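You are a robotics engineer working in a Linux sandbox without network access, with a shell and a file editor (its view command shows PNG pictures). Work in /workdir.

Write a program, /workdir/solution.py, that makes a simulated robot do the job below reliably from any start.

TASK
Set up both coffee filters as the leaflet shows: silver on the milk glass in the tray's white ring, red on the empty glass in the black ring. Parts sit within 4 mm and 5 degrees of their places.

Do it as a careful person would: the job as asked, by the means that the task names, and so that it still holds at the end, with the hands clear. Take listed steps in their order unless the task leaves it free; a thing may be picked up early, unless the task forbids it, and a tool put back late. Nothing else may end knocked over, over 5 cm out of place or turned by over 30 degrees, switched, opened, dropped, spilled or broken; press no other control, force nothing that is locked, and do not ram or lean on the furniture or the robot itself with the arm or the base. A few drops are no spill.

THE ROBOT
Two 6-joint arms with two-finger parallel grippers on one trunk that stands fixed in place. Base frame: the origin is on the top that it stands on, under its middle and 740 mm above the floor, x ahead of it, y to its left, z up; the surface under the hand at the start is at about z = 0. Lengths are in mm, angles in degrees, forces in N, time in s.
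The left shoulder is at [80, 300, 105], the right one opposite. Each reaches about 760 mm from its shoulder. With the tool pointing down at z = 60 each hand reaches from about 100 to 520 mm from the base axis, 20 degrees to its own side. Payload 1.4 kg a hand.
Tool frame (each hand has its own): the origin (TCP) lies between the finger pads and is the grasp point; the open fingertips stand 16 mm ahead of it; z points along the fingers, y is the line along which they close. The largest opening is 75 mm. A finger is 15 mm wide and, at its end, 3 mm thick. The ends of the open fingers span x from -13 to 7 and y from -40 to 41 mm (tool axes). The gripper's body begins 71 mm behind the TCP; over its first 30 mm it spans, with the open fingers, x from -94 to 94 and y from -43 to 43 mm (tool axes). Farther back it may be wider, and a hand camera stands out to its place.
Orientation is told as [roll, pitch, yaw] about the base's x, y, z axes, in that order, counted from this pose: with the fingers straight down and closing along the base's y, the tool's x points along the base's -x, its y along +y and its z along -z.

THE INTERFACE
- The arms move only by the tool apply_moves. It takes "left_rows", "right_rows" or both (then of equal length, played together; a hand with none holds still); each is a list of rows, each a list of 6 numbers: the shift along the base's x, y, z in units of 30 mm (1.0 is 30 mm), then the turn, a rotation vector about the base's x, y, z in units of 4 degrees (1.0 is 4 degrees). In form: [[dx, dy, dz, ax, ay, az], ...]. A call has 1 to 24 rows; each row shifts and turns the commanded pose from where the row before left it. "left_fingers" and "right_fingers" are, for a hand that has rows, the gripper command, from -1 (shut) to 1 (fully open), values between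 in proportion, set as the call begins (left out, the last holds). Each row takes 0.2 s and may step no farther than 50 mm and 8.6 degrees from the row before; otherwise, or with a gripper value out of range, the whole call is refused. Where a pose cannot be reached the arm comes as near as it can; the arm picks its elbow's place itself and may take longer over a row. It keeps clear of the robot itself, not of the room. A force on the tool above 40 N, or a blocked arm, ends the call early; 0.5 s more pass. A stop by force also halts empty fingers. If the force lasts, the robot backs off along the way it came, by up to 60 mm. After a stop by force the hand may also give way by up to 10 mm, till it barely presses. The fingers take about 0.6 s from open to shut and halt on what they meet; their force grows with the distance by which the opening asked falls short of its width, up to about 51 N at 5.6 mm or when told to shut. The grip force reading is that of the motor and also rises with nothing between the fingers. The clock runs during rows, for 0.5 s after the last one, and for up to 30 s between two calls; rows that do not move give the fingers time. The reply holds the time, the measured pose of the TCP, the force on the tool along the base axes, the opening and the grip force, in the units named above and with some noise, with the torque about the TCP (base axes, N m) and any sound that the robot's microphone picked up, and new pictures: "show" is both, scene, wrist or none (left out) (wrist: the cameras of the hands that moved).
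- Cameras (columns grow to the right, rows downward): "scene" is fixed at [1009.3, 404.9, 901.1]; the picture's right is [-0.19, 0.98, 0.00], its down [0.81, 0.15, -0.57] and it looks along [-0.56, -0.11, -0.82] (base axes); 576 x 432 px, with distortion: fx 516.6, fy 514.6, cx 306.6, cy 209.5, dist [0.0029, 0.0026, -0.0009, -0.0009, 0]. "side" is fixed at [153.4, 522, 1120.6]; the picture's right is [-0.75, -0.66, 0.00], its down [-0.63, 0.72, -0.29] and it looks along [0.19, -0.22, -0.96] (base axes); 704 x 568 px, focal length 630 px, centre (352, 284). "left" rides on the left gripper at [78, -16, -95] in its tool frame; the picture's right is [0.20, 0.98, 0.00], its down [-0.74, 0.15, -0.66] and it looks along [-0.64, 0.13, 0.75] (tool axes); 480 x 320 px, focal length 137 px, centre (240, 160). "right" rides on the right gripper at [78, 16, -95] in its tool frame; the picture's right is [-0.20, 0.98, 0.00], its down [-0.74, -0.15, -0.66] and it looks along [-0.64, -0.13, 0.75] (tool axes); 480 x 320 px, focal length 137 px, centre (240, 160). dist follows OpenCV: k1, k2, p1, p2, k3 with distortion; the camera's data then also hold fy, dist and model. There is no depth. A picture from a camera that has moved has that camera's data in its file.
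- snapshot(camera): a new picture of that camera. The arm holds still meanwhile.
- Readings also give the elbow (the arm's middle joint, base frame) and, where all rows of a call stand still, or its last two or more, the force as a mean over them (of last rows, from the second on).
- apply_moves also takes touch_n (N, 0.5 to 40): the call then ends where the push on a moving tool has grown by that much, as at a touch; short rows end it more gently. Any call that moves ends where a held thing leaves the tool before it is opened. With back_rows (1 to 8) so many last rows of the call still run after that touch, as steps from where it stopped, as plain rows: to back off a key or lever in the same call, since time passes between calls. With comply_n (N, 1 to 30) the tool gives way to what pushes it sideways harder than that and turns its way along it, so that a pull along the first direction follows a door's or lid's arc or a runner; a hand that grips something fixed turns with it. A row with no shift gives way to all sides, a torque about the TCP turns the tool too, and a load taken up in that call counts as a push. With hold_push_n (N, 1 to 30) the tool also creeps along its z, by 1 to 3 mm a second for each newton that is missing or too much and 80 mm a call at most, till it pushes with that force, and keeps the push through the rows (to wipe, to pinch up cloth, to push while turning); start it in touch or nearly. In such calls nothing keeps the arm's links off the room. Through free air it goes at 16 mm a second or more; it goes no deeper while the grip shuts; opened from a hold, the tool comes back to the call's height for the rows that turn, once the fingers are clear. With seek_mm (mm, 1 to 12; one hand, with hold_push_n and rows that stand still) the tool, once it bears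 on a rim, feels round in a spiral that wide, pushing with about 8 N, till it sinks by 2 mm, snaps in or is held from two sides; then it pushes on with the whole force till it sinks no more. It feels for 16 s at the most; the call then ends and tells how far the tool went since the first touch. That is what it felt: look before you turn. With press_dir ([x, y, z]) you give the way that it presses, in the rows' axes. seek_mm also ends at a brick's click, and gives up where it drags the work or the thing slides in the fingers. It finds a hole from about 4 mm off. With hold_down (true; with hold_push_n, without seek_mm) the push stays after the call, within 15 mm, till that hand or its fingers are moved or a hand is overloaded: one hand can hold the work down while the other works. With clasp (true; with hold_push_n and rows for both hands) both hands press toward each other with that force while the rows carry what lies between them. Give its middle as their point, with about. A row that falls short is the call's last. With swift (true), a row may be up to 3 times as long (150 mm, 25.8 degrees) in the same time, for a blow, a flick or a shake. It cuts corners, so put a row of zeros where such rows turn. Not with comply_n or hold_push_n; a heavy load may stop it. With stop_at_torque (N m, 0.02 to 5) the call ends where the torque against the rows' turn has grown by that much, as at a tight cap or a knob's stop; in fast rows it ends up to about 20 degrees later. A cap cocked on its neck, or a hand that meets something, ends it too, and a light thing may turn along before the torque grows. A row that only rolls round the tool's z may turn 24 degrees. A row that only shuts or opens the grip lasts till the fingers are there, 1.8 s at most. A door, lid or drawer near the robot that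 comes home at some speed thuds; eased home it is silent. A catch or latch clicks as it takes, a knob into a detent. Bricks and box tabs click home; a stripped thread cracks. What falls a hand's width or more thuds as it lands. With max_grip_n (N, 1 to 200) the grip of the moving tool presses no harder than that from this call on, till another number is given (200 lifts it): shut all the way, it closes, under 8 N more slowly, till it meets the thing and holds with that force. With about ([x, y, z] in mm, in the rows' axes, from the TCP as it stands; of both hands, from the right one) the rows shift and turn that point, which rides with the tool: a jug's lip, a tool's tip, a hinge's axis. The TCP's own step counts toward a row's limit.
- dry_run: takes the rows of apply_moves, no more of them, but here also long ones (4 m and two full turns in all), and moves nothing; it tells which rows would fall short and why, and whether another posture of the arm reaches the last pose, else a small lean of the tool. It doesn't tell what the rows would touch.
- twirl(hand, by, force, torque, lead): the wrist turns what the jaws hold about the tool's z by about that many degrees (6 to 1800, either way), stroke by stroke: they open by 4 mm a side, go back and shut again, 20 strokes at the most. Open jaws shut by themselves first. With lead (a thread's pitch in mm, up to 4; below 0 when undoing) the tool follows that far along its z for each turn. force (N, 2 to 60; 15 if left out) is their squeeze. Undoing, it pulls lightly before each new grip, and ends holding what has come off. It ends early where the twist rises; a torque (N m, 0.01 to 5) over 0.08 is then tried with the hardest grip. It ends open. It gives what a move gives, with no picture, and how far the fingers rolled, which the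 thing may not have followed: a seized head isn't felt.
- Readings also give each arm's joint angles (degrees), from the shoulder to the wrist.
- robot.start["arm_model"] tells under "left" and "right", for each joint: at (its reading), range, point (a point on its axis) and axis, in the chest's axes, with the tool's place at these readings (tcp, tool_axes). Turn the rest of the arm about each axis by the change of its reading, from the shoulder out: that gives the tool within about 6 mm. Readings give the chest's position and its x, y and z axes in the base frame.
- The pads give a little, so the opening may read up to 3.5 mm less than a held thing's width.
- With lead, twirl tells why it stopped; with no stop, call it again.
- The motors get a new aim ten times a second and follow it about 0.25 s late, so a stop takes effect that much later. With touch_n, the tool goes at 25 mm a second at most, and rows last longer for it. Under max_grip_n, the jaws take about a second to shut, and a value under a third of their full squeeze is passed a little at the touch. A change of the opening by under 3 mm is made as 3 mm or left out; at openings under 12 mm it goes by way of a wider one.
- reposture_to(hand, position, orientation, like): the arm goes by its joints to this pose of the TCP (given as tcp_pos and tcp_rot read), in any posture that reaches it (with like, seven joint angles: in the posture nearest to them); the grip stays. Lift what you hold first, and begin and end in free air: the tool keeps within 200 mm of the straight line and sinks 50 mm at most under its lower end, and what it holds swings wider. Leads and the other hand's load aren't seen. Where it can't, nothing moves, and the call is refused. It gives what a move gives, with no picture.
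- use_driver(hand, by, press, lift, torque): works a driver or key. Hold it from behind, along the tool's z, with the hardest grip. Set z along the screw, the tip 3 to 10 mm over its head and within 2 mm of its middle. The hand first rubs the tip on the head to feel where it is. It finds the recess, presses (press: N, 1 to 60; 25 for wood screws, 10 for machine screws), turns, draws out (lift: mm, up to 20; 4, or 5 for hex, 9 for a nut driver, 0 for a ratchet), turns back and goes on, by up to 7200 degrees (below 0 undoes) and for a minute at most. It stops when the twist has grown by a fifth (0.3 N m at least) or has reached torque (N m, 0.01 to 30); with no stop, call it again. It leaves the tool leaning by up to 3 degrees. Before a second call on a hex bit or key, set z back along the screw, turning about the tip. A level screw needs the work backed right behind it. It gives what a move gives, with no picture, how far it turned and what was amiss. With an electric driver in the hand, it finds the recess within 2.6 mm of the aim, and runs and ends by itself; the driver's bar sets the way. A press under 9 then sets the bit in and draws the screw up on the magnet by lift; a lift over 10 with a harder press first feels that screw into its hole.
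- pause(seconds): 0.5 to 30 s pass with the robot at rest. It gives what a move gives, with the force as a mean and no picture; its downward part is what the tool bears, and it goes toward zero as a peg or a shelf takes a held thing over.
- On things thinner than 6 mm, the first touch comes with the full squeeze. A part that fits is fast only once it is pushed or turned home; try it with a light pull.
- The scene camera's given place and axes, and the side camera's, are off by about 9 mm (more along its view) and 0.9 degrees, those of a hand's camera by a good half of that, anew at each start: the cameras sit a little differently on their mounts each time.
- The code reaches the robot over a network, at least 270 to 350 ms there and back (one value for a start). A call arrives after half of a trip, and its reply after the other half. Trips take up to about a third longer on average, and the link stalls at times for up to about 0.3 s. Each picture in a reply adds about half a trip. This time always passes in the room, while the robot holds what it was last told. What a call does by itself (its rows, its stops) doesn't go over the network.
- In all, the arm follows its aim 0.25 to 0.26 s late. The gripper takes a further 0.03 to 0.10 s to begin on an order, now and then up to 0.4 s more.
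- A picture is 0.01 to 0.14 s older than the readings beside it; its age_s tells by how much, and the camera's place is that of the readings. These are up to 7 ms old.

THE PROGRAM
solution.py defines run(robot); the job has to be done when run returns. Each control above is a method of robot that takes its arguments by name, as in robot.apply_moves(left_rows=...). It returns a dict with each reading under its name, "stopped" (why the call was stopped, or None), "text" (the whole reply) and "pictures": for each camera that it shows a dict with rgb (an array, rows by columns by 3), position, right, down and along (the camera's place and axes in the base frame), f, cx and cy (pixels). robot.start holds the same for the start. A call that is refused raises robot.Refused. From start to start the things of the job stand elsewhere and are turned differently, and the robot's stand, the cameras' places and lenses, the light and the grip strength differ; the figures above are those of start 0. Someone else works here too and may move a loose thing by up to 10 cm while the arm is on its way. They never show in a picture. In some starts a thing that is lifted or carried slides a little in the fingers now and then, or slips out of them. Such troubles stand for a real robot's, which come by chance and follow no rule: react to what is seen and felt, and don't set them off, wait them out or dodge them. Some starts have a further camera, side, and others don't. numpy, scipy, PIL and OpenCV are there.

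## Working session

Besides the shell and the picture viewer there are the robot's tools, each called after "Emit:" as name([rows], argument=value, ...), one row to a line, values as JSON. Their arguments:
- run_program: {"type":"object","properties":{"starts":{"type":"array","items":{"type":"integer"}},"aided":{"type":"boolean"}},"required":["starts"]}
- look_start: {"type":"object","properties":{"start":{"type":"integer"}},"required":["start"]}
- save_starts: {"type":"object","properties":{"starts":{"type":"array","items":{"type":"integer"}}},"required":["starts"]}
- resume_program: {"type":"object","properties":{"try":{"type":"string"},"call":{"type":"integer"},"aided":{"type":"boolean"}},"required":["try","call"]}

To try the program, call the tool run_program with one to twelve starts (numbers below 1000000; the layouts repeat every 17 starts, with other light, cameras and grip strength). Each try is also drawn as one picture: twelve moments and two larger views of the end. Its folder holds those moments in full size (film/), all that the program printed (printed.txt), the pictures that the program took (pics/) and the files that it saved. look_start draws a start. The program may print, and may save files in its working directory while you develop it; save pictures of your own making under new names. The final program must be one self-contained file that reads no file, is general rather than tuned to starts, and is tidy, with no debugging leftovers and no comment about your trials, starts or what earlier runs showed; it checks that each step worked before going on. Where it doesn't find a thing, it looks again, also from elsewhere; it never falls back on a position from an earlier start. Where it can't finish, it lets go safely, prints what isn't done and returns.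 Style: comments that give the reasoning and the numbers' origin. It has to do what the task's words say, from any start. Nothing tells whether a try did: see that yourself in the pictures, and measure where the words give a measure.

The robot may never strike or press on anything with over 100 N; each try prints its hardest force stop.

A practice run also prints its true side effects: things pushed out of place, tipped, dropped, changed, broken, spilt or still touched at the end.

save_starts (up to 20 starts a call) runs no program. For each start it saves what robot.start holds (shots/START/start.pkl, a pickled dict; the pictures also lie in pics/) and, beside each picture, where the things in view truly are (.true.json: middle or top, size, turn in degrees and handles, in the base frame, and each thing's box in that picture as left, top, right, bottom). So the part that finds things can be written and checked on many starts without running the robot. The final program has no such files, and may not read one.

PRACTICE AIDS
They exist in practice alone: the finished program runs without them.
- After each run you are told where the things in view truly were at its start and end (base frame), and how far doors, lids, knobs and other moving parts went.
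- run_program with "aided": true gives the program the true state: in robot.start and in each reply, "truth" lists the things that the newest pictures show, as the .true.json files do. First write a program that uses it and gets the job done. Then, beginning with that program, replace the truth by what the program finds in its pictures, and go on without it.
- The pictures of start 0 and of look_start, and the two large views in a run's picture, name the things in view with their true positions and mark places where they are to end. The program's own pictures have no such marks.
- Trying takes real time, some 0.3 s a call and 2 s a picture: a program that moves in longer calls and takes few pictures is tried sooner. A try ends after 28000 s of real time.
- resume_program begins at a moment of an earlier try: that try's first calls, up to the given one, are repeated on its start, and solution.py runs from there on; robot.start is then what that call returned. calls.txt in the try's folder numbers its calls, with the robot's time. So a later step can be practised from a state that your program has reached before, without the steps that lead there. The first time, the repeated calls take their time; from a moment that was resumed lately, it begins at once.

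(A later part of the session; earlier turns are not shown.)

```bash
cd /workdir && cat src/a_kin.py src/e_move.py
```

```text
"""Sets up two Vietnamese coffee filters on their glasses, in the leaflet's order.

The arms are soft and their readings are degrees off, while the seats leave only 1 to 4 mm of
play.  So all is measured with the hand cameras: the parts' outlines are fitted to the pictures,
and each such sighting refines both the map and a model of the arm's errors.  Just before a grip
or an entry, the hand and its aim are measured in one close picture, in which what remains of
these errors cancels.  Each part is inspected in its seat before the next one is taken.

Lengths are in mm and angles in degrees.  q is an arm's joint readings, from the shoulder out.
"""
from collections import Counter
from contextlib import suppress
from dataclasses import dataclass
from functools import lru_cache
from types import SimpleNamespace

import cv2
import numpy as np
from scipy.sparse.csgraph import dijkstra
from scipy.spatial.transform import Rotation

# ---------------------------------------------------------------------------------------
# The arms.  Link lengths and joint ranges are those of arm_model.
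# ---------------------------------------------------------------------------------------
SIDE = {'left': 1, 'right': -1}
# The ranges keep 3 degrees in reserve, and the elbow bent, since a straight arm cannot be steered.
LIMITS = np.array([[-145, 170], [-85, 115], [30, 172], [-85, 85], [5, 175], [-114, 114]])
UPPER_ARM, FOREARM = 264.0, np.array([245.0, 0, 60])
WRIST, HAND = np.array([0, 0, -74.0]), np.array([-44, 0, -166.3])
DOWN = np.diag([-1.0, 1, -1])           # the tool's axes with the fingers straight down
UP = np.array([0.0, 0, 1])


def turn(axis, angle):
    """Rotation matrices about x, y or z (0, 1, 2) for any array of angles."""
    angle = np.radians(angle)
    i, j = (axis + 1) % 3, (axis + 2) % 3
    m = np.zeros(np.shape(angle) + (3, 3))
    m[..., axis, axis] = 1
    m[..., i, i] = m[..., j, j] = np.cos(angle)
    m[..., j, i] = np.sin(angle)
    m[..., i, j] = -np.sin(angle)
    return m


def twist(small):
    """Rotation matrices for small turns about x, y and z."""
    return turn(0, small[..., 0]) @ turn(1, small[..., 1]) @ turn(2, small[..., 2])


def apply(matrix, vector):
    return (matrix @ np.asarray(vector, float)[..., None])[..., 0]


def norm(vector):
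    return np.linalg.norm(vector, axis=-1)


def unit(vector):
    return vector / np.maximum(norm(vector), 1e-9)[..., None]


def bearing(vector):
    return np.degrees(np.arctan2(vector[..., 1], vector[..., 0]))


def attitude(heading, tilt, roll=0.0):
    """Tool axes with the fingers raised by tilt from straight down, toward heading."""
    return turn(2, heading) @ turn(1, -np.asarray(tilt)) @ turn(2, roll) @ DOWN


def foot(side):
    return np.array([60.0, 300.0 * side, 0.0])


def forward(side, q):
    """TCP, tool axes, and a point on and the direction of each joint's axis."""
    q = np.moveaxis(np.asarray(q, float), -1, 0)
    swing = turn(2, -side * q[0])
    shoulder = foot(side) + swing @ [20, 0, 105]
    elbow = shoulder + swing @ turn(1, q[1]) @ [0, 0, UPPER_ARM]
    wrist = elbow + swing @ turn(1, q[1] + q[2] - 90) @ FOREARM
    pitch = swing @ turn(1, q[1] + q[2] + q[3] - 180)
    knuckle = wrist + pitch @ WRIST
    hand = pitch @ turn(0, side * (q[4] - 90)) @ turn(2, side * q[5])
    across = swing[..., 1]
    points = np.stack([0 * elbow + foot(side), shoulder, elbow, wrist, knuckle, knuckle], -2)
    axes = np.stack([-side * swing[..., 2], across, across, across,
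                     side * pitch[..., 0], side * hand[..., 2]], -2)
    return knuckle + hand @ HAND, hand @ DOWN, points, axes


def inverse(side, position, axes):
    """Joint angles (elbow up) for a tool pose; NaN where the arm is too short."""
    hand = axes @ DOWN
    knuckle = position - hand @ HAND - foot(side)
    swing = bearing(knuckle)
    m = turn(2, -swing) @ hand
    pitch = np.arctan2(m[..., 0, 2], m[..., 2, 2])
    out = norm(knuckle[..., :2]) - 20 - WRIST[2] * np.sin(pitch)
    up = knuckle[..., 2] - 105 - WRIST[2] * np.cos(pitch)
    fore = norm(FOREARM)
    cosine = (out ** 2 + up ** 2 - UPPER_ARM ** 2 - fore ** 2) / (2 * UPPER_ARM * fore)
    bend = np.arccos(np.where(np.abs(cosine) < 1, cosine, np.nan))
    lift = np.arctan2(out, up) - np.arctan2(fore * np.sin(bend), UPPER_ARM + fore * cosine)
    elbow = bend + np.arctan2(FOREARM[2], FOREARM[0])
    return np.degrees(np.stack([
        -side * np.radians(swing), lift, elbow, pitch + np.pi - lift - elbow,
        np.pi / 2 - side * np.arcsin(np.clip(m[..., 1, 2], -1, 1)),
        side * np.arctan2(m[..., 1, 0], m[..., 1, 1])], -1))


def refined(side, q, position, axes):
    """Joint readings are rounded to 0.1 degrees; the reading of the tool's pose adds what was lost."""
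    tcp, tool, points, directions = forward(side, q)
    slopes = np.c_[np.radians(np.cross(directions, tcp - points)), directions]
    misses = np.r_[position - tcp, Rotation.from_matrix(axes @ tool.T).as_rotvec(degrees=True)]
    return q + np.linalg.solve(slopes @ slopes.T + np.eye(6), slopes @ misses)


def in_range(q):
    return np.all((q > LIMITS[:, 0]) & (q < LIMITS[:, 1]), axis=-1)


def gravity_load(side, q, payload=0.0):
    """Torque of the links' weights about each joint (N m), from rough link masses (kg)."""
    _, tool, points, axes = forward(side, q)
    p = np.moveaxis(points, -2, 0)
    links = [((p[1] + p[2]) / 2, 1.47), ((p[2] + p[3]) / 2, 0.98), (0.3 * p[3] + 0.7 * p[4], 0.47),
             (p[4] + 20 * tool[..., 2], 0.4), (p[4] + 75 * tool[..., 2], 0.5), (p[4] + 166 * tool[..., 2], payload)]
    load = np.zeros(np.shape(q))
    for last, (centre, mass) in enumerate(links, 1):
        torque = np.cross(centre[..., None, :] - points, [0, 0, -9.81e-3 * mass])
        load[..., :last + 1] += (torque * axes).sum(-1)[..., :last + 1]
    return load


# The readings come from the motors, so the true pose differs from them.  The difference is
# described by the numbers below, which are fitted to the pictures while the job is done.
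# Each row: what it is, its usual value and its spread, both measured on this kind of arm.
OFFSET, SHIFT, LEAN = slice(0, 6), slice(6, 9), slice(9, 12)
CAMERA_SHIFT, CAMERA_TURN, SAG, PLAY = slice(12, 15), slice(15, 18), slice(18, 24), slice(24, 30)
USUAL, SPREAD = np.hstack([
    [[0] * 6, [0.5, 0.6, 0.6, 3, 2.5, 2.5]],                            # zero of each joint
    [[0] * 3, [15] * 3],                                                # place of the foot
    [[0, -0.9, 0], [0.4, 0.4, 0.3]],                                    # lean of the foot
    [[0] * 3, [4] * 3],                                                 # camera on its mount
    [[0] * 3, [0.4] * 3],
    [[0, 0.05, 0.04, 0.4, 0.3, 0], [0.001, 0.03, 0.03, 0.2, 0.2, 0.001]],   # degrees per N m
    [[0.15, 0.03, 0.02, 0.02, 0.06, 0.07], [0.07, 0.03, 0.03, 0.04, 0.05, 0.05]]])  # gear play


class Arm:
    """What is known of one arm: its errors, and where it was last sent and last read."""

    def __init__(self, name):
        self.name, self.side = name, SIDE[name]
        self.errors = USUAL.copy()
        self.mount = np.array([78, -16 * self.side, -95.3])      # the camera as given, in tool axes
        along = unit(np.array([-0.6428, 0.1335 * self.side, 0.7544]))
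        right = unit(np.cross(along, UP))
        self.lens = np.array([right, np.cross(along, right), along])
        self.q = self.width = None                               # the last readings
        self.aim = self.command = None                           # the last order, as joints and as a pose
        self.held = self.table = None                            # its load; the table's colour in its camera
        self.slack = np.zeros(6)                                 # the side each gear's play lies on
        # Friction and bias of the unloaded joints, as is usual for them; each move refines both.
        self.friction, self.bias = np.array([0.53, 0.37, 0.45, 0.67, 0.69, 0.69]), np.zeros(6)
        self.moves = np.zeros(6)

    def lag(self, q):
        """A joint comes to rest short of its aim: by so much either way, about this middle.
        Its friction grows with its load, and it gives way to weight that the robot does not know of.
        The factors are degrees per N m, measured for each joint; only a glass (0.2 kg) weighs enough."""
        own = gravity_load(self.side, q)
        load = gravity_load(self.side, q, 0.2 if self.held and self.held.name.endswith('glass') else 0)
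        return (self.friction + np.abs(load) * [0, 0.11, 0.11, 0.43, 0.33, 0],
                self.bias - own * [0, 0.02, 0.03, 0.09, 0.55, 0] - (load - own) * [0, 0.48, 0.34, 2, 1, 0])

    def true_joints(self, q, slack=0.0, errors=None):
        e = self.errors if errors is None else errors
        return q + e[..., OFFSET] + e[..., SAG] * gravity_load(self.side, q) + e[..., PLAY] * slack

    def stand(self, points, errors=None):
        """Moves points from where the foot is said to stand to where it does."""
        e = self.errors if errors is None else errors
        return foot(self.side) + e[..., SHIFT] + apply(twist(e[..., LEAN]), points - foot(self.side))

    def tool(self, q, slack=0.0, errors=None):
        """True TCP and tool axes at readings q."""
        e = self.errors if errors is None else errors
        position, axes = forward(self.side, self.true_joints(q, slack, e))[:2]
        return self.stand(position, e), twist(e[..., LEAN]) @ axes

    def camera(self, q, slack=0.0, errors=None):
        """True place of the camera, and its right, down and along as rows."""
        e = self.errors if errors is None else errors
        position, axes = self.tool(q, slack, e)
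        lens = self.lens @ np.swapaxes(axes @ twist(e[..., CAMERA_TURN]), -1, -2)
        return position + apply(axes, self.mount + e[..., CAMERA_SHIFT]), lens

    def joints_for(self, position, axes):
        """The readings at which the tool truly has this pose."""
        back = twist(self.errors[LEAN]).T
        position = foot(self.side) + apply(back, position - foot(self.side) - self.errors[SHIFT])
        true = inverse(self.side, position, back @ axes)
        q = true - self.errors[OFFSET]
        return q + true - self.true_joints(q)

    def point(self, q, point):
        """Where a point given in tool axes truly is."""
        position, axes = self.tool(q, self.slack)
        return position + apply(axes, point)

    def raised(self, q, point, height):
        """The readings with the point that much higher by the shoulder alone."""
        lever = norm((self.point(q, point) - foot(self.side))[..., :2]) - 20
        return q - np.degrees(height / lever)[..., None] * np.eye(6)[1]

    def steered(self, q, point, target, shoulder=True):
        """The readings that bring the point to the target by the two wrist joints, which swing it,
        and the shoulder, which lowers it; what these cannot do is left undone."""
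        joints = np.eye(6)[[1, 3, 4]] * [[shoulder], [1], [1]]
        for _ in range(3):           # Newton steps, damped so that a joint left out stays still
            here = self.point(q, point)
            slopes = (self.point(q + 0.01 * joints, point) - here) / 0.01
            q = q + np.linalg.solve(slopes @ slopes.T + 0.3 * np.eye(3), slopes @ (target - here)) @ joints
        return q


# ---------------------------------------------------------------------------------------
# Moving.  The joints stick and stop short of their aim, so each aim leads by the friction.
# ---------------------------------------------------------------------------------------
class Setback(Exception):
    """A step did not go as planned; the job takes stock and tries it again."""


class Hands:
    def __init__(self, robot):
        self.robot, self.arms = robot, [Arm(name) for name in SIDE]
        self.read(robot.start)
        for arm in self.arms:
            arm.aim, arm.command = arm.q, forward(arm.side, arm.q)[:2]

    def read(self, reply):
        for arm in self.arms:
            roll, pitch, yaw = reply[f'{arm.name}_tcp_rot']
            q = refined(arm.side, np.delete(reply[f'{arm.name}_joint angles'], 2),       # one angle is a dummy
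                        reply[f'{arm.name}_tcp_pos'], turn(2, yaw) @ turn(1, pitch) @ turn(0, roll) @ DOWN)
            if arm.q is not None:
                # A motor takes up its gear's play within the first 0.3 degrees after it turns back.
                arm.slack = np.clip(arm.slack - (q - arm.q) / 0.15, -1, 1)
            arm.q, arm.width = q, reply[f'{arm.name}_width']
        self.time = reply['time_s']  # DEV

    def play(self, arm, aims, opening=None, look=False):
        """Sends joint aims as rows; returns the hand camera's view if asked for."""
        rows, (position, axes) = [], arm.command
        for to_position, to_axes in zip(*forward(arm.side, aims)[:2]):
            shift, spin = to_position - position, Rotation.from_matrix(to_axes @ axes.T).as_rotvec(degrees=True)
            count = int(max(norm(shift) / 49, norm(spin) / 8.5)) + 1     # a row may go 50 mm and 8.6 degrees
            # The robot keeps 0.1 mm and 0.01 degrees of a row; rounding here keeps the sum exact.
            shift, spin = np.round(shift / count, 1), np.round(spin / count, 2)
            position = position + count * shift
            axes = Rotation.from_rotvec(count * spin, degrees=True).as_matrix() @ axes
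            rows += [[*shift / 30, *spin / 4]] * count
        order = {f'{arm.name}_rows': np.array(rows).tolist()}
        if opening is not None:
            order[f'{arm.name}_fingers'] = float(np.clip(opening / 37.5 - 1, -1, 1))
        try:
            reply = self.robot.apply_moves(**order, show='wrist' if look else 'none')
        except self.robot.Refused as refusal:
            raise Setback(f'a move was refused: {refusal}') from refusal
        before = arm.q  # DEV
        self.read(reply)
        arm.aim, arm.command = aims[-1], (position, axes)
        MOVES.append((self.time, arm.name, arm.held and arm.held.name, before, np.array(aims), arm.q, reply[f'{arm.name}_contact_force']))  # DEV
        if reply['stopped'] or 'out of reach' in reply['text']:
            log('STOP', reply['text'][:300].split('time_s')[0], [l for l in reply['text'].split('\n') if 'reach' in l], arm.q, aims[-1])  # DEV
            # The robot's aim now lies somewhere near the hand.  Sending the hand to where it already
            # is moves nothing, but makes that aim known again.
            arm.aim, arm.command = arm.q, forward(arm.side, arm.q)[:2]
            position, turns, joints = (reply[f'{arm.name}_{key}'] for key in ('tcp_pos', 'tcp_rot', 'joint angles'))
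            with suppress(self.robot.Refused):
                self.robot.reposture_to(hand=arm.name, position=position, orientation=turns, like=joints)
            raise Setback(reply['stopped'] or 'the arm could not reach its aim')
        return View(arm, reply['pictures'][arm.name]) if look else None

    def rest(self, arm, opening=None, look=False):
        """Stands still, for a picture or for the second or so in which the fingers move."""
        return self.play(arm, [arm.aim] * (1 if opening is None else 4), opening, look)

    def glide(self, arm, goal, look=False, free=True):
        """Goes to these readings, easing in and out.  What each joint then misses teaches its
        friction, unless the move may end in touch with something."""
        start, pose = arm.q, forward(arm.side, np.linspace(arm.q, goal, 9))
        turned = Rotation.from_matrix(pose[1][1:] @ np.swapaxes(pose[1][:-1], 1, 2)).magnitude()
        # At most 32 mm and 6.5 degrees a row in the fastest part, well within what a row may do.
        rows = int(4 * np.pi * max(norm(np.diff(pose[0], axis=0)).max() / 32, np.degrees(turned).max() / 6.5)) + 3
        if rows > 19:                # with the rows that settle it, the move must fit into a call's 24
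            self.glide(arm, (start + goal) / 2, free=free)
            return self.glide(arm, goal, look, free)
        way = np.sign(goal - start) * (np.abs(goal - start) > 0.05)
        eased = (1 - np.cos(np.pi * np.minimum(np.arange(1, rows + 3) / rows, 1))) / 2
        path = start + np.outer(eased, goal - start)
        friction, bias = arm.lag(path)
        # The last aim lies in the middle of the dead band, where the joints do not creep on.
        view = self.play(arm, [*(path + bias + way * friction), goal + bias[-1]], look=look)
        log('   glide', arm.name, rows, 'miss', arm.q - goal, 'mm', forward(arm.side, arm.q)[0] - pose[0][-1])  # DEV
        if free:
            moved = np.abs(goal - start) > 1
            arm.moves = arm.moves + moved
            # The usual values weigh as much as 10 moves; no move counts for less than one in 25.
            lesson = np.clip(goal - arm.q, -0.6, 0.6) * moved * np.maximum(1 / (arm.moves + 10), 0.04)
            arm.bias, arm.friction = arm.bias + lesson, arm.friction + lesson * way
        return view

    def line_up(self, arm, point, target, within, shoulder=True):
        """Swings the wrist until the shoulder alone will bring the point to the target, and
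        returns the readings for that.  An aim that is held for just one row moves a wrist joint
        by about 0.45 of what it has beyond the friction, and so in steps of 0.1 degrees."""
        wrist, urge = np.array([0, 0, 0, 1, 1, 0]), np.zeros(6)
        for _ in range(8):
            goal = arm.steered(arm.q, point, target, shoulder)
            change, before = (goal - arm.q) * wrist, arm.q
            if norm(arm.point(goal - change, point) - arm.point(goal, point)) < within:
                break
            change = change * (np.abs(change) > 0.05)
            if np.abs(change).max() > 0.7:           # more than the friction: a plain move does it
                self.glide(arm, arm.q + change, free=False)
                continue
            friction, bias = arm.lag(before)
            pulse = np.sign(change) * (1.1 * friction + 0.2 + urge) + change / 0.5
            self.play(arm, before + bias + [pulse, change, change])
            urge = (urge + 0.2) * ((arm.q - before) * change < 0.4 * change ** 2)     # it stuck: urge it on
            log('   pulse', change[3:5], 'did', arm.q - before)  # DEV
        goal = arm.steered(arm.q, point, target, shoulder)
        return goal - (goal - arm.q) * wrist
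```

```bash
cd /workdir && cat src/d_room.py src/c_map.py
```

```text
# ---------------------------------------------------------------------------------------
# The room: what the arms must stay clear of.
# ---------------------------------------------------------------------------------------
SHUT = 8.0          # opening of an idle hand: narrow, but the fingers do not press on each other


def leaflet_points(across, up):
    """Points in the plane of the A3 leaflet (420 x 297), which leans back over a 193 mm foot."""
    return np.array([[-96 + 0.452 * u, a, 0.892 * u] for a in across for u in up])


def find_leaflet(views):
    """Middle (x, y) and the direction of its back, and the merit of that: white paper within its
    outline, none outside, and edges along it.  It stands ahead of the robot and faces it."""
    inside = leaflet_points(np.linspace(-200, 200, 7), (8, 70, 140))
    outside = np.vstack([leaflet_points((-228, 228), (10, 45, 80, 115, 150)),
                         box_corners([-114], np.linspace(-200, 200, 7), [0])])
    foot_edge = leaflet_points(np.linspace(-200, 200, 11), [0])
    side_edges = leaflet_points((-210, 210), range(10, 290, 30))
    border = np.vstack([foot_edge, side_edges])
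    along = np.array([[0, 1, 0]] * len(foot_edge) + [[0.452, 0, 0.892]] * len(side_edges))
    papers = [cv2.GaussianBlur(likeness(view.tint, 'paper'), (0, 0), 1.5) for view in views]

    def merit(poses, with_edges):
        facing, middles = np.swapaxes(turn(2, poses[:, 2]), 1, 2), (poses * [1, 1, 0])[:, None]
        sums, counts = np.zeros((2, 3, len(poses)))
        for view, paper in zip(views, papers):
            for i, points in enumerate((inside, outside)):
                pixels = view.pixels(middles + points @ facing)
                seen = sample(view.open, pixels)
                sums[i] += (seen * sample(paper, pixels)).sum(1)
                counts[i] += seen.sum(1)
            if with_edges:
                agreement, share = view.agreement(*view.across(middles + border @ facing, along @ facing))
                sums[2] += agreement * share * len(border)
                counts[2] += share * len(border)
        return [1, -1, 1] @ (sums / (counts + 20))

    poses = box_corners(np.arange(350, 900, 20), np.arange(-500, 501, 20), np.arange(-66, 67, 6))
    best = poses[np.argmax(merit(poses, False))]
    for step in (8, 4, 2):
        poses = best + box_corners(*[np.arange(-4, 5) * step] * 3) * [1, 1, 0.25]
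        merits = merit(poses, True)
        best = poses[np.argmax(merits)]
    return best, merits.max()


def find_wall(views, leaflet):
    """Normal and distance of the table's far edge, where the wall rises.  The leaflet stands
    with its back to it, so the edge lies behind the leaflet and runs about the same way."""
    lines = box_corners(leaflet[2] + np.arange(-24, 25), np.arange(60, 400, 5), [0])
    frames = np.swapaxes(turn(2, lines[:, 0]), 1, 2)
    middles = leaflet * [1, 1, 0] + frames[:, 0] * lines[:, 1:2]
    contrast = np.zeros(len(lines))
    for view in views:
        table = likeness(view.tint, 'table')
        near, far = (view.pixels(middles[:, None] + box_corners([x], np.arange(-900, 901, 40), [0]) @ frames)
                     for x in (-15, 15))
        seen = sample(view.open, near) * sample(view.open, far)
        contrast += (seen * (sample(table, near) - sample(table, far))).sum(1)
    best = np.argmax(contrast)
    return frames[best, 0], middles[best] @ frames[best, 0]


@lru_cache(None)
def hand_balls(side, width):
    """Balls (x, y, z, radius) in tool axes that fill the fingers, the body and the camera."""
    finger = np.array([[4, 1.5, 13, 3], [-3, 1.5, 13, 3], [1, 2, 4, 6], [-2, 4, -8, 9], [-4, 9, -25, 13],
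                       [-5, 13, -48, 15], [-20, 4, -7, 6], [-32, 7, -22, 10], [-55, 9, -38, 12], [-85, 9, -56, 14]])
    finger = finger + [0, width / 2, 0, 0]
    body = [[x, y, -74, 19] for x in (-80, -44, -10) for y in (-27, 0, 27)] + [[-44, 0, z, 32] for z in (-105, -135)]
    camera = [[81, -17 * side, -98, 16], [50, -11 * side, -102, 8], [20, -6 * side, -105, 8]]
    return np.vstack([finger, finger * [1, -1, 1, 1], body, camera])


def arm_balls(arm, q, width, held=None):
    """Middles and radii of balls that fill the arm, and what it holds, at any array of readings.
    Balls of 45 mm radius take in the links with their motors."""
    tcp, axes, points, directions = forward(arm.side, arm.true_joints(q))
    balls = hand_balls(arm.side, round(width))
    if held:
        balls = np.vstack([balls, np.insert(skin(held), 3, 1.0, axis=1)])
    _, shoulder, elbow, wrist, knuckle, _ = np.moveaxis(points, -2, 0)
    links = [knuckle, knuckle + 50 * arm.side * directions[..., 4, :], (shoulder + elbow) / 2]
    links += [elbow + (wrist - elbow) * part for part in np.linspace(0, 1, 5)]
    middles = np.concatenate([tcp[..., None, :] + balls[:, :3] @ np.swapaxes(axes, -1, -2), np.stack(links, -2)], -2)
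    return arm.stand(middles), np.r_[balls[:, 3], [45.0] * len(links)]


def to_cylinder(points, centre, radius, top):
    """Distance to an upright cylinder; below 0 inside it."""
    out, up = np.hypot(points[..., 0] - centre[0], points[..., 1] - centre[1]) - radius, points[..., 2] - top
    return np.hypot(np.maximum(out, 0), np.maximum(up, 0)) + np.minimum(np.maximum(out, up), 0)


class Room:
    def __init__(self):
        self.marks, self.leaflet, self.wall = {}, None, None
        self.parking = {}                    # where each arm waits while the other one works

    def distance(self, points, ignore=()):
        """From points to the nearest thing that stands on the table or behind it."""
        # The head's post stands on the origin and leans back; each arm's foot has two flat plates and
        # bears the shoulder.  The sizes include the distance that the robot keeps from itself.
        lean = points + np.maximum(points[..., 2:] - 60, 0) * [0.33, 0, 0]
        gaps = [to_cylinder(points, (0, 0), 52, 90), to_cylinder(lean, (0, 0), 32, 900)]
        for side in SIDE.values():
            gaps += [to_cylinder(points, foot(side), 62, 128), to_cylinder(points, foot(side), 35, 180)]
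            gaps += [to_cylinder(points, foot(side) + [0, y, 0], 48, 5) for y in (-65, 65)]
        for name, mark in self.marks.items():
            if name not in ignore and name in PARTS:
                radius, height = mark.shape.radius, mark.shape.height
                size = (np.hypot(radius, height / 2), 2 * radius) if mark.lying else (radius, mark.place[2] + height)
                gaps.append(to_cylinder(points, mark.place + mark.axis * height / 2, *size))
        if 'tray' not in ignore and all(name in self.marks for name in RINGS):
            # The tray is 260 x 140 x 20 mm, with its rings on its long axis.
            white, black = (self.marks[name].place * [1, 1, 0] for name in RINGS)
            beyond = np.abs((points - (white + black) / 2) @ turn(2, bearing(black - white))) - [130, 70, 20]
            gaps.append(norm(np.maximum(beyond, 0)) + np.minimum(beyond.max(-1), 0))
        if self.leaflet is not None:
            # A wedge, 265 mm high; its place and that of the wall are good to 5 and 15 mm.
            x, y, z = np.moveaxis((points - self.leaflet * [1, 1, 0]) @ turn(2, self.leaflet[2]), -1, 0)
            beyond = np.stack([0.452 * z - 0.892 * (x + 96), np.abs(y) - 210, np.maximum(x - 96, z - 265)], -1)
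            gaps.append(norm(np.maximum(beyond, 0)) + np.minimum(beyond.max(-1), 0) - 5)
        if self.wall is not None:
            # A shelf stands out from the wall above the height of the wrist.
            gaps.append(self.wall[1] - 15 - points @ self.wall[0] - np.clip(points[..., 2] - 370, 0, 70))
        return np.min(gaps, axis=0)

    def clearance(self, arm, q, width, held=None, ignore=()):
        """The least gap round the arm at each of these readings, and its lowest point."""
        middles, radii = arm_balls(arm, q, width, held)
        lowest = (middles[..., 2] - radii).min(-1)
        # The upper arm rises from its own foot, so that ball is left out here.
        gaps = np.delete(self.distance(middles, ignore) - radii, -6, -1).min(-1)
        other = next(other for other in self.parking if other is not arm)
        # Of the waiting arm the large balls and two in each finger will do, with 15 mm to spare.
        for middle, radius in zip(*arm_balls(other, self.parking[other], SHUT)):
            if (radius > 14 or radius == 6) and norm(middles - middle).min() < 150:
                gaps = np.minimum(gaps, (norm(middles - middle) - radii).min(-1) - radius - 15)
        # The table's height is known best of all, so a small gap to it counts for more.
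        return np.minimum(gaps, 3 * lowest + 6), lowest

    def route(self, arm, goal, chance):
        """Joint readings to pass on the way to goal, or None: the cheapest path through random
        poses.  Gaps under 35 mm, flight under 100 mm (a glass is 82 high) and tilting the load
        cost extra.  Legs are tested, every 15 mm, only when a path needs them."""
        ends = np.array([arm.q, goal])
        tcp, axes = arm.tool(ends)
        out = tcp - foot(arm.side)
        azimuths, count = bearing(out), 240
        # Turning the tool about the vertical alone keeps what it holds upright.
        which = chance.integers(2, size=count)
        azimuth = chance.uniform(azimuths.min() - 20, azimuths.max() + 20, count)
        turned = turn(2, azimuth - azimuths[which] + chance.normal(0, 20, count)) @ axes[which]
        if not arm.held:
            turned[::3] = attitude(azimuth[::3], 25)
        radius, height = chance.uniform([170, 130], [max(400, *norm(out[:, :2])), 280], (count, 2)).T
        spots = foot(arm.side) + apply(turn(2, azimuth), np.c_[radius, 0 * radius, height])
        rises = box_corners([0, -0.06], [0], [30, 60, 100, 140])
        above = tcp[:, None] + out[:, None] * [1, 1, 0] * rises[:, :1] + rises * UP
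        vias = np.vstack([arm.joints_for(spots, turned), arm.joints_for(above, axes[:, None]).reshape(-1, 6)])
        vias = vias[in_range(vias)]
        nodes = np.vstack([ends, vias[self.clearance(arm, vias, arm.width, arm.held)[0] > 12]])
        # No leg may have under 8 mm of room, unless the way begins or ends in a tighter spot.
        least = min(8, self.clearance(arm, ends, arm.width, arm.held)[0].min() - 3)
        lengths = norm((nodes[:, None] - nodes) * [6, 6, 5, 3, 2, 1.5]) + 1          # about mm at the tool
        costs, tested = lengths + 60, np.zeros(lengths.shape, bool)                  # 60 for each halt
        for _ in range(400):
            before, path = dijkstra(costs, indices=0, return_predecessors=True)[1], [1]
            while path[0] > 0:
                path.insert(0, before[path[0]])
            legs = [leg for leg in zip(path, path[1:]) if not tested[leg]]
            if path[0] < 0 or not legs:
                return nodes[path[1:]] if path[0] == 0 else None
            for a, b in legs:
                q = np.linspace(nodes[a], nodes[b], int(lengths[a, b] / 15) + 3)
                gaps, lowest = self.clearance(arm, q, arm.width, arm.held)
                extra = (np.maximum(35 - gaps, 0) / 8) ** 2 + np.maximum(100 - lowest, 0) / 40
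                if arm.held:
                    upright = (arm.tool(q)[1] @ arm.held.axis)[:, 2]
                    extra += 200 * np.maximum(upright[[0, -1]].min() - upright, 0)
                costs[a, b] = costs[a, b] + lengths[a, b] * extra.mean() if gaps.min() > least else np.inf
                tested[a, b] = True
        return None


# ---------------------------------------------------------------------------------------
# The map: where the things are, fitted together with the arms' errors.
# ---------------------------------------------------------------------------------------
class Mark:
    """A thing at rest in one place.  Each sighting of it also calibrates the arm that saw it."""

    def __init__(self, name, place, level, seat=None, sunk=None, axis=UP):
        self.name, self.shape, self.place = name, SHAPES[name], np.array(place, float)
        self.level, self.seat, self.sunk = level, seat, sunk     # how high it rests, in what, and how deep
        self.axis, self.lying, self.sightings = axis, axis[2] < 0.5, []
        self.checked = self.amiss = False        # measured from several sides; found to sit badly

    def add(self, fit):
        view = fit.view
        seen = view.lens @ (fit.middle - view.eye)
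        # Beyond the edge noise: 0.3 px across, the arm's 0.3 mm, and 2.5 % in a depth told by size.
        spread = (view.lens @ fit.spread @ view.lens.T + np.outer(seen, seen) * 0.025 ** 2
                  + np.eye(3) * (0.3 ** 2 + (0.3 * norm(seen) / view.f) ** 2))
        self.sightings.append((view.arm, view.q, view.slack, seen, np.linalg.inv(np.linalg.cholesky(spread))))

    @property
    def middle(self):
        return self.place + self.shape.middle * self.axis


def fused(fits, middle, spreads):
    """The best estimate of a part's middle from close fits and from where it is expected, give or
    take these spreads along x, y and z.  Close up, size tells the depth to about 1.2 %."""
    information, pull = np.diag(np.power(spreads, -2.0)), np.zeros(3)
    for fit in fits:
        sight = fit.middle - fit.view.eye
        depth = 0.05 if fit.name.endswith('tamper') else 0.012       # its bevel may pass for its edge
        weight = np.linalg.inv(fit.spread + np.outer(sight, sight) * depth ** 2 + 0.15 ** 2 * np.eye(3))
        information, pull = information + weight, pull + weight @ (fit.middle - middle)
    return middle + np.linalg.solve(information, pull)


def adjust(arms, marks, tolerances=(2.5, 2.5)):
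    """Least squares over the arms' errors and the marks' places; sightings that miss by more
    than the tolerance (in their own spreads) count less and less."""
    marks, size = [mark for mark in marks if mark.sightings], len(USUAL)
    first = size * len(arms)
    for tolerance in tolerances:
        information = np.diag(np.r_[np.tile(SPREAD ** -2.0, len(arms)), np.tile([1e-6, 1e-6, 0.5 ** -2], len(marks))])
        pull = -information @ np.concatenate([arm.errors - USUAL for arm in arms]
                                             + [(mark.place[2] - mark.level) * UP for mark in marks])
        for a, arm in enumerate(arms):
            rows = [(m, mark.middle, *sighting[1:])
                    for m, mark in enumerate(marks) for sighting in mark.sightings if sighting[0] is arm]
            if not rows:
                continue
            index, middles, q, slack, seen, scale = (np.array(column) for column in zip(*rows))
            trials = arm.errors + np.vstack([np.zeros(size), 1e-3 * np.eye(size)])
            eyes, lenses = arm.camera(q, slack, trials[:, None])
            misses = apply(scale, apply(lenses, middles - eyes) - seen)
            slopes = np.zeros((len(rows), 3, len(pull)))
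            slopes[:, :, a * size:(a + 1) * size] = np.moveaxis(misses[1:] - misses[0], 0, -1) / 1e-3
            for row, m in enumerate(index):
                slopes[row, :, first + 3 * m:first + 3 * m + 3] = scale[row] @ lenses[0, row]
            weights = np.repeat(1 / (1 + (norm(misses[0]) / tolerance) ** 2), 3)
            slopes = slopes.reshape(-1, len(pull))
            information += slopes.T @ (slopes * weights[:, None])
            pull -= slopes.T @ (weights * misses[0].ravel())
        step = np.linalg.solve(information, pull)
        for a, arm in enumerate(arms):
            arm.errors = arm.errors + step[a * size:(a + 1) * size]
        for mark, move in zip(marks, step[first:].reshape(-1, 3)):
            mark.place = mark.place + move


def level_of(name):
    return TRAY_FLOOR if name in RINGS else 0.0


def first_calibration(arms, views):
    """Each thing is there only once, so its surest guesses in different pictures belong together,
    although arms that are degrees off put them up to 100 mm apart.  The tolerance is then drawn
    in step by step, which sheds the wrong guesses."""
    marks = []
    for name in SHAPES:
        sure = [(view, place, score) for view in views for place, score, share in view.guessed(name)[:1]
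                if score > 0.55 and share > 0.7]
        if sure:
            centre = max((place for _, place, _ in sure),
                         key=lambda c: sum(score ** 3 for _, place, score in sure if norm(place - c) < 60))
            marks.append(Mark(name, centre, level_of(name)))
            for view, place, _ in sure:
                if norm(place - centre) < 100:
                    marks[-1].add(view.fit(name, place, lean=4, shift=30, reaches=(3, 2, 1.5, 1)))
    adjust(arms, marks, (60, 30, 15, 8, 4, 2.5, 2.5))


def evidence(views, name, place):
    """The three best pictures' say on a guess: a stain or a mirror image fits from one side only."""
    middle = (place + SHAPES[name].middle * UP)[None]
    found = [view.best_near(name, place, 2 + norm(place - view.eye) / 70) for view in views
             if norm(place - view.eye) < 800 and view.shows(middle)[0]]
    found = sorted(((score * min(1, share + 0.2), place) for place, score, share in found), key=lambda f: -f[0])[:3]
    weights = [weight * score for weight, (score, _) in zip((0.45, 0.33, 0.22), found)]
    if sum(weights) == 0:
        return 0, place
    return sum(weights), np.average([place for _, place in found], axis=0, weights=weights)


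def has_room(name, place, marks):
    """Two things cannot stand in one place; 8 mm allow for the errors of both marks."""
    return all(norm((place - mark.middle)[:2]) > SHAPES[name].radius + mark.shape.radius - 8 for mark in marks)


def identify(views, names, taken=()):
    """Marks for those of the named things that the pictures show, surest first, one to a place.
    Even a glass, the faintest of them, scores over 0.5, so 0.4 leaves a margin."""
    options, marks = [], {}
    for name in names:
        tried = []
        guesses = [guess for view in views for guess in view.guessed(name)]
        for place, score, _ in sorted(guesses, key=lambda guess: -guess[1] * guess[2]):
            if len(tried) < 8 and all(norm(place - other) > 15 for other in tried):
                tried.append(place)
                options.append((name, *evidence(views, name, place)))
    for name, score, place in sorted(options, key=lambda option: -option[1]):
        if name not in marks and score > 0.4 and has_room(name, place, [*marks.values(), *taken]):
            marks[name] = Mark(name, place, level_of(name))
            marks[name].score = score  # DEV
    return marks


def on_its_side(name, spot, heading):
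    """The mark of a part that lies on its mantle over this spot, with its mouth toward heading."""
    low, _, high, length = SHAPES[name].walls[0]
    axis = turn(2, heading) @ unit(np.array([length, 0, high - low]))
    return Mark(name, (spot - axis * length / 2) * [1, 1, 0] + low * UP, low, None, 0, axis)


def find_lying(views, name, spots):
    """The mark of a part that has toppled and lies over one of these spots, or None.  The three
    best pictures must agree on it.  The second, finer round also tries it end for end."""
    spots, headings = spots[sum(view.busy(spots + 25 * UP) for view in views) >= 3], np.arange(0, 360, 6)
    for _ in range(2):
        if not len(spots):
            return None
        merits = []
        for heading in headings:
            mark = on_its_side(name, np.zeros(3), heading)
            scores, shares = np.stack([view.scores(name, spots + mark.place, 0, mark.axis) for view in views], 1)
            merits.append(np.sort(scores * np.minimum(shares + 0.2, 1), axis=0)[-3:].mean(0))
        i, j = np.unravel_index(np.argmax(merits), np.shape(merits))
        mark = on_its_side(name, spots[j], headings[i])
        log('LYING', name, len(spots), spots[j], headings[i], merits[i][j], np.max(np.array(merits)[np.cos(np.radians(headings - headings[i])) < 0]))  # DEV
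        spots = spots[j] + box_corners(*[np.arange(-8, 9)] * 2, [0])
        headings = headings[i] + np.r_[-9:10:1.5, 171:190:1.5]
    return mark if merits[i][j] > 0.37 else None     # about midway between a glass (0.5) and clutter (0.25)


def measure(view, mark, reach=2.0, share=0.6, least=0.4):
    """The fit of a thing if that share of it shows within reach of its mark with at least this
    score, else None.  The mark may be off by another degree (1 / 70) as seen from the camera.
    Beyond 520 mm the edges blur together; within 240 mm the outline alone counts, as a glint on
    the metal may hide its colour."""
    distance = norm(mark.place - view.eye)
    sunk = 0 if mark.sunk is None and distance < 240 else mark.sunk
    if distance > 520 or view.scores(mark.name, mark.place[None], sunk, mark.axis)[1] < share - 0.1:
        return None
    place, score, shown = view.best_near(mark.name, mark.place, reach + distance / 70, sunk, mark.axis)
    if score < least or shown < share:
        log('  no', mark.name, 'score', score, 'shown', shown, 'dist', distance) if share < 0.6 else 0  # DEV
        return None
    fit = view.fit(mark.name, place, mark.axis, mark.sunk)
    return fit if fit.quality > least + 0.05 else None
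```

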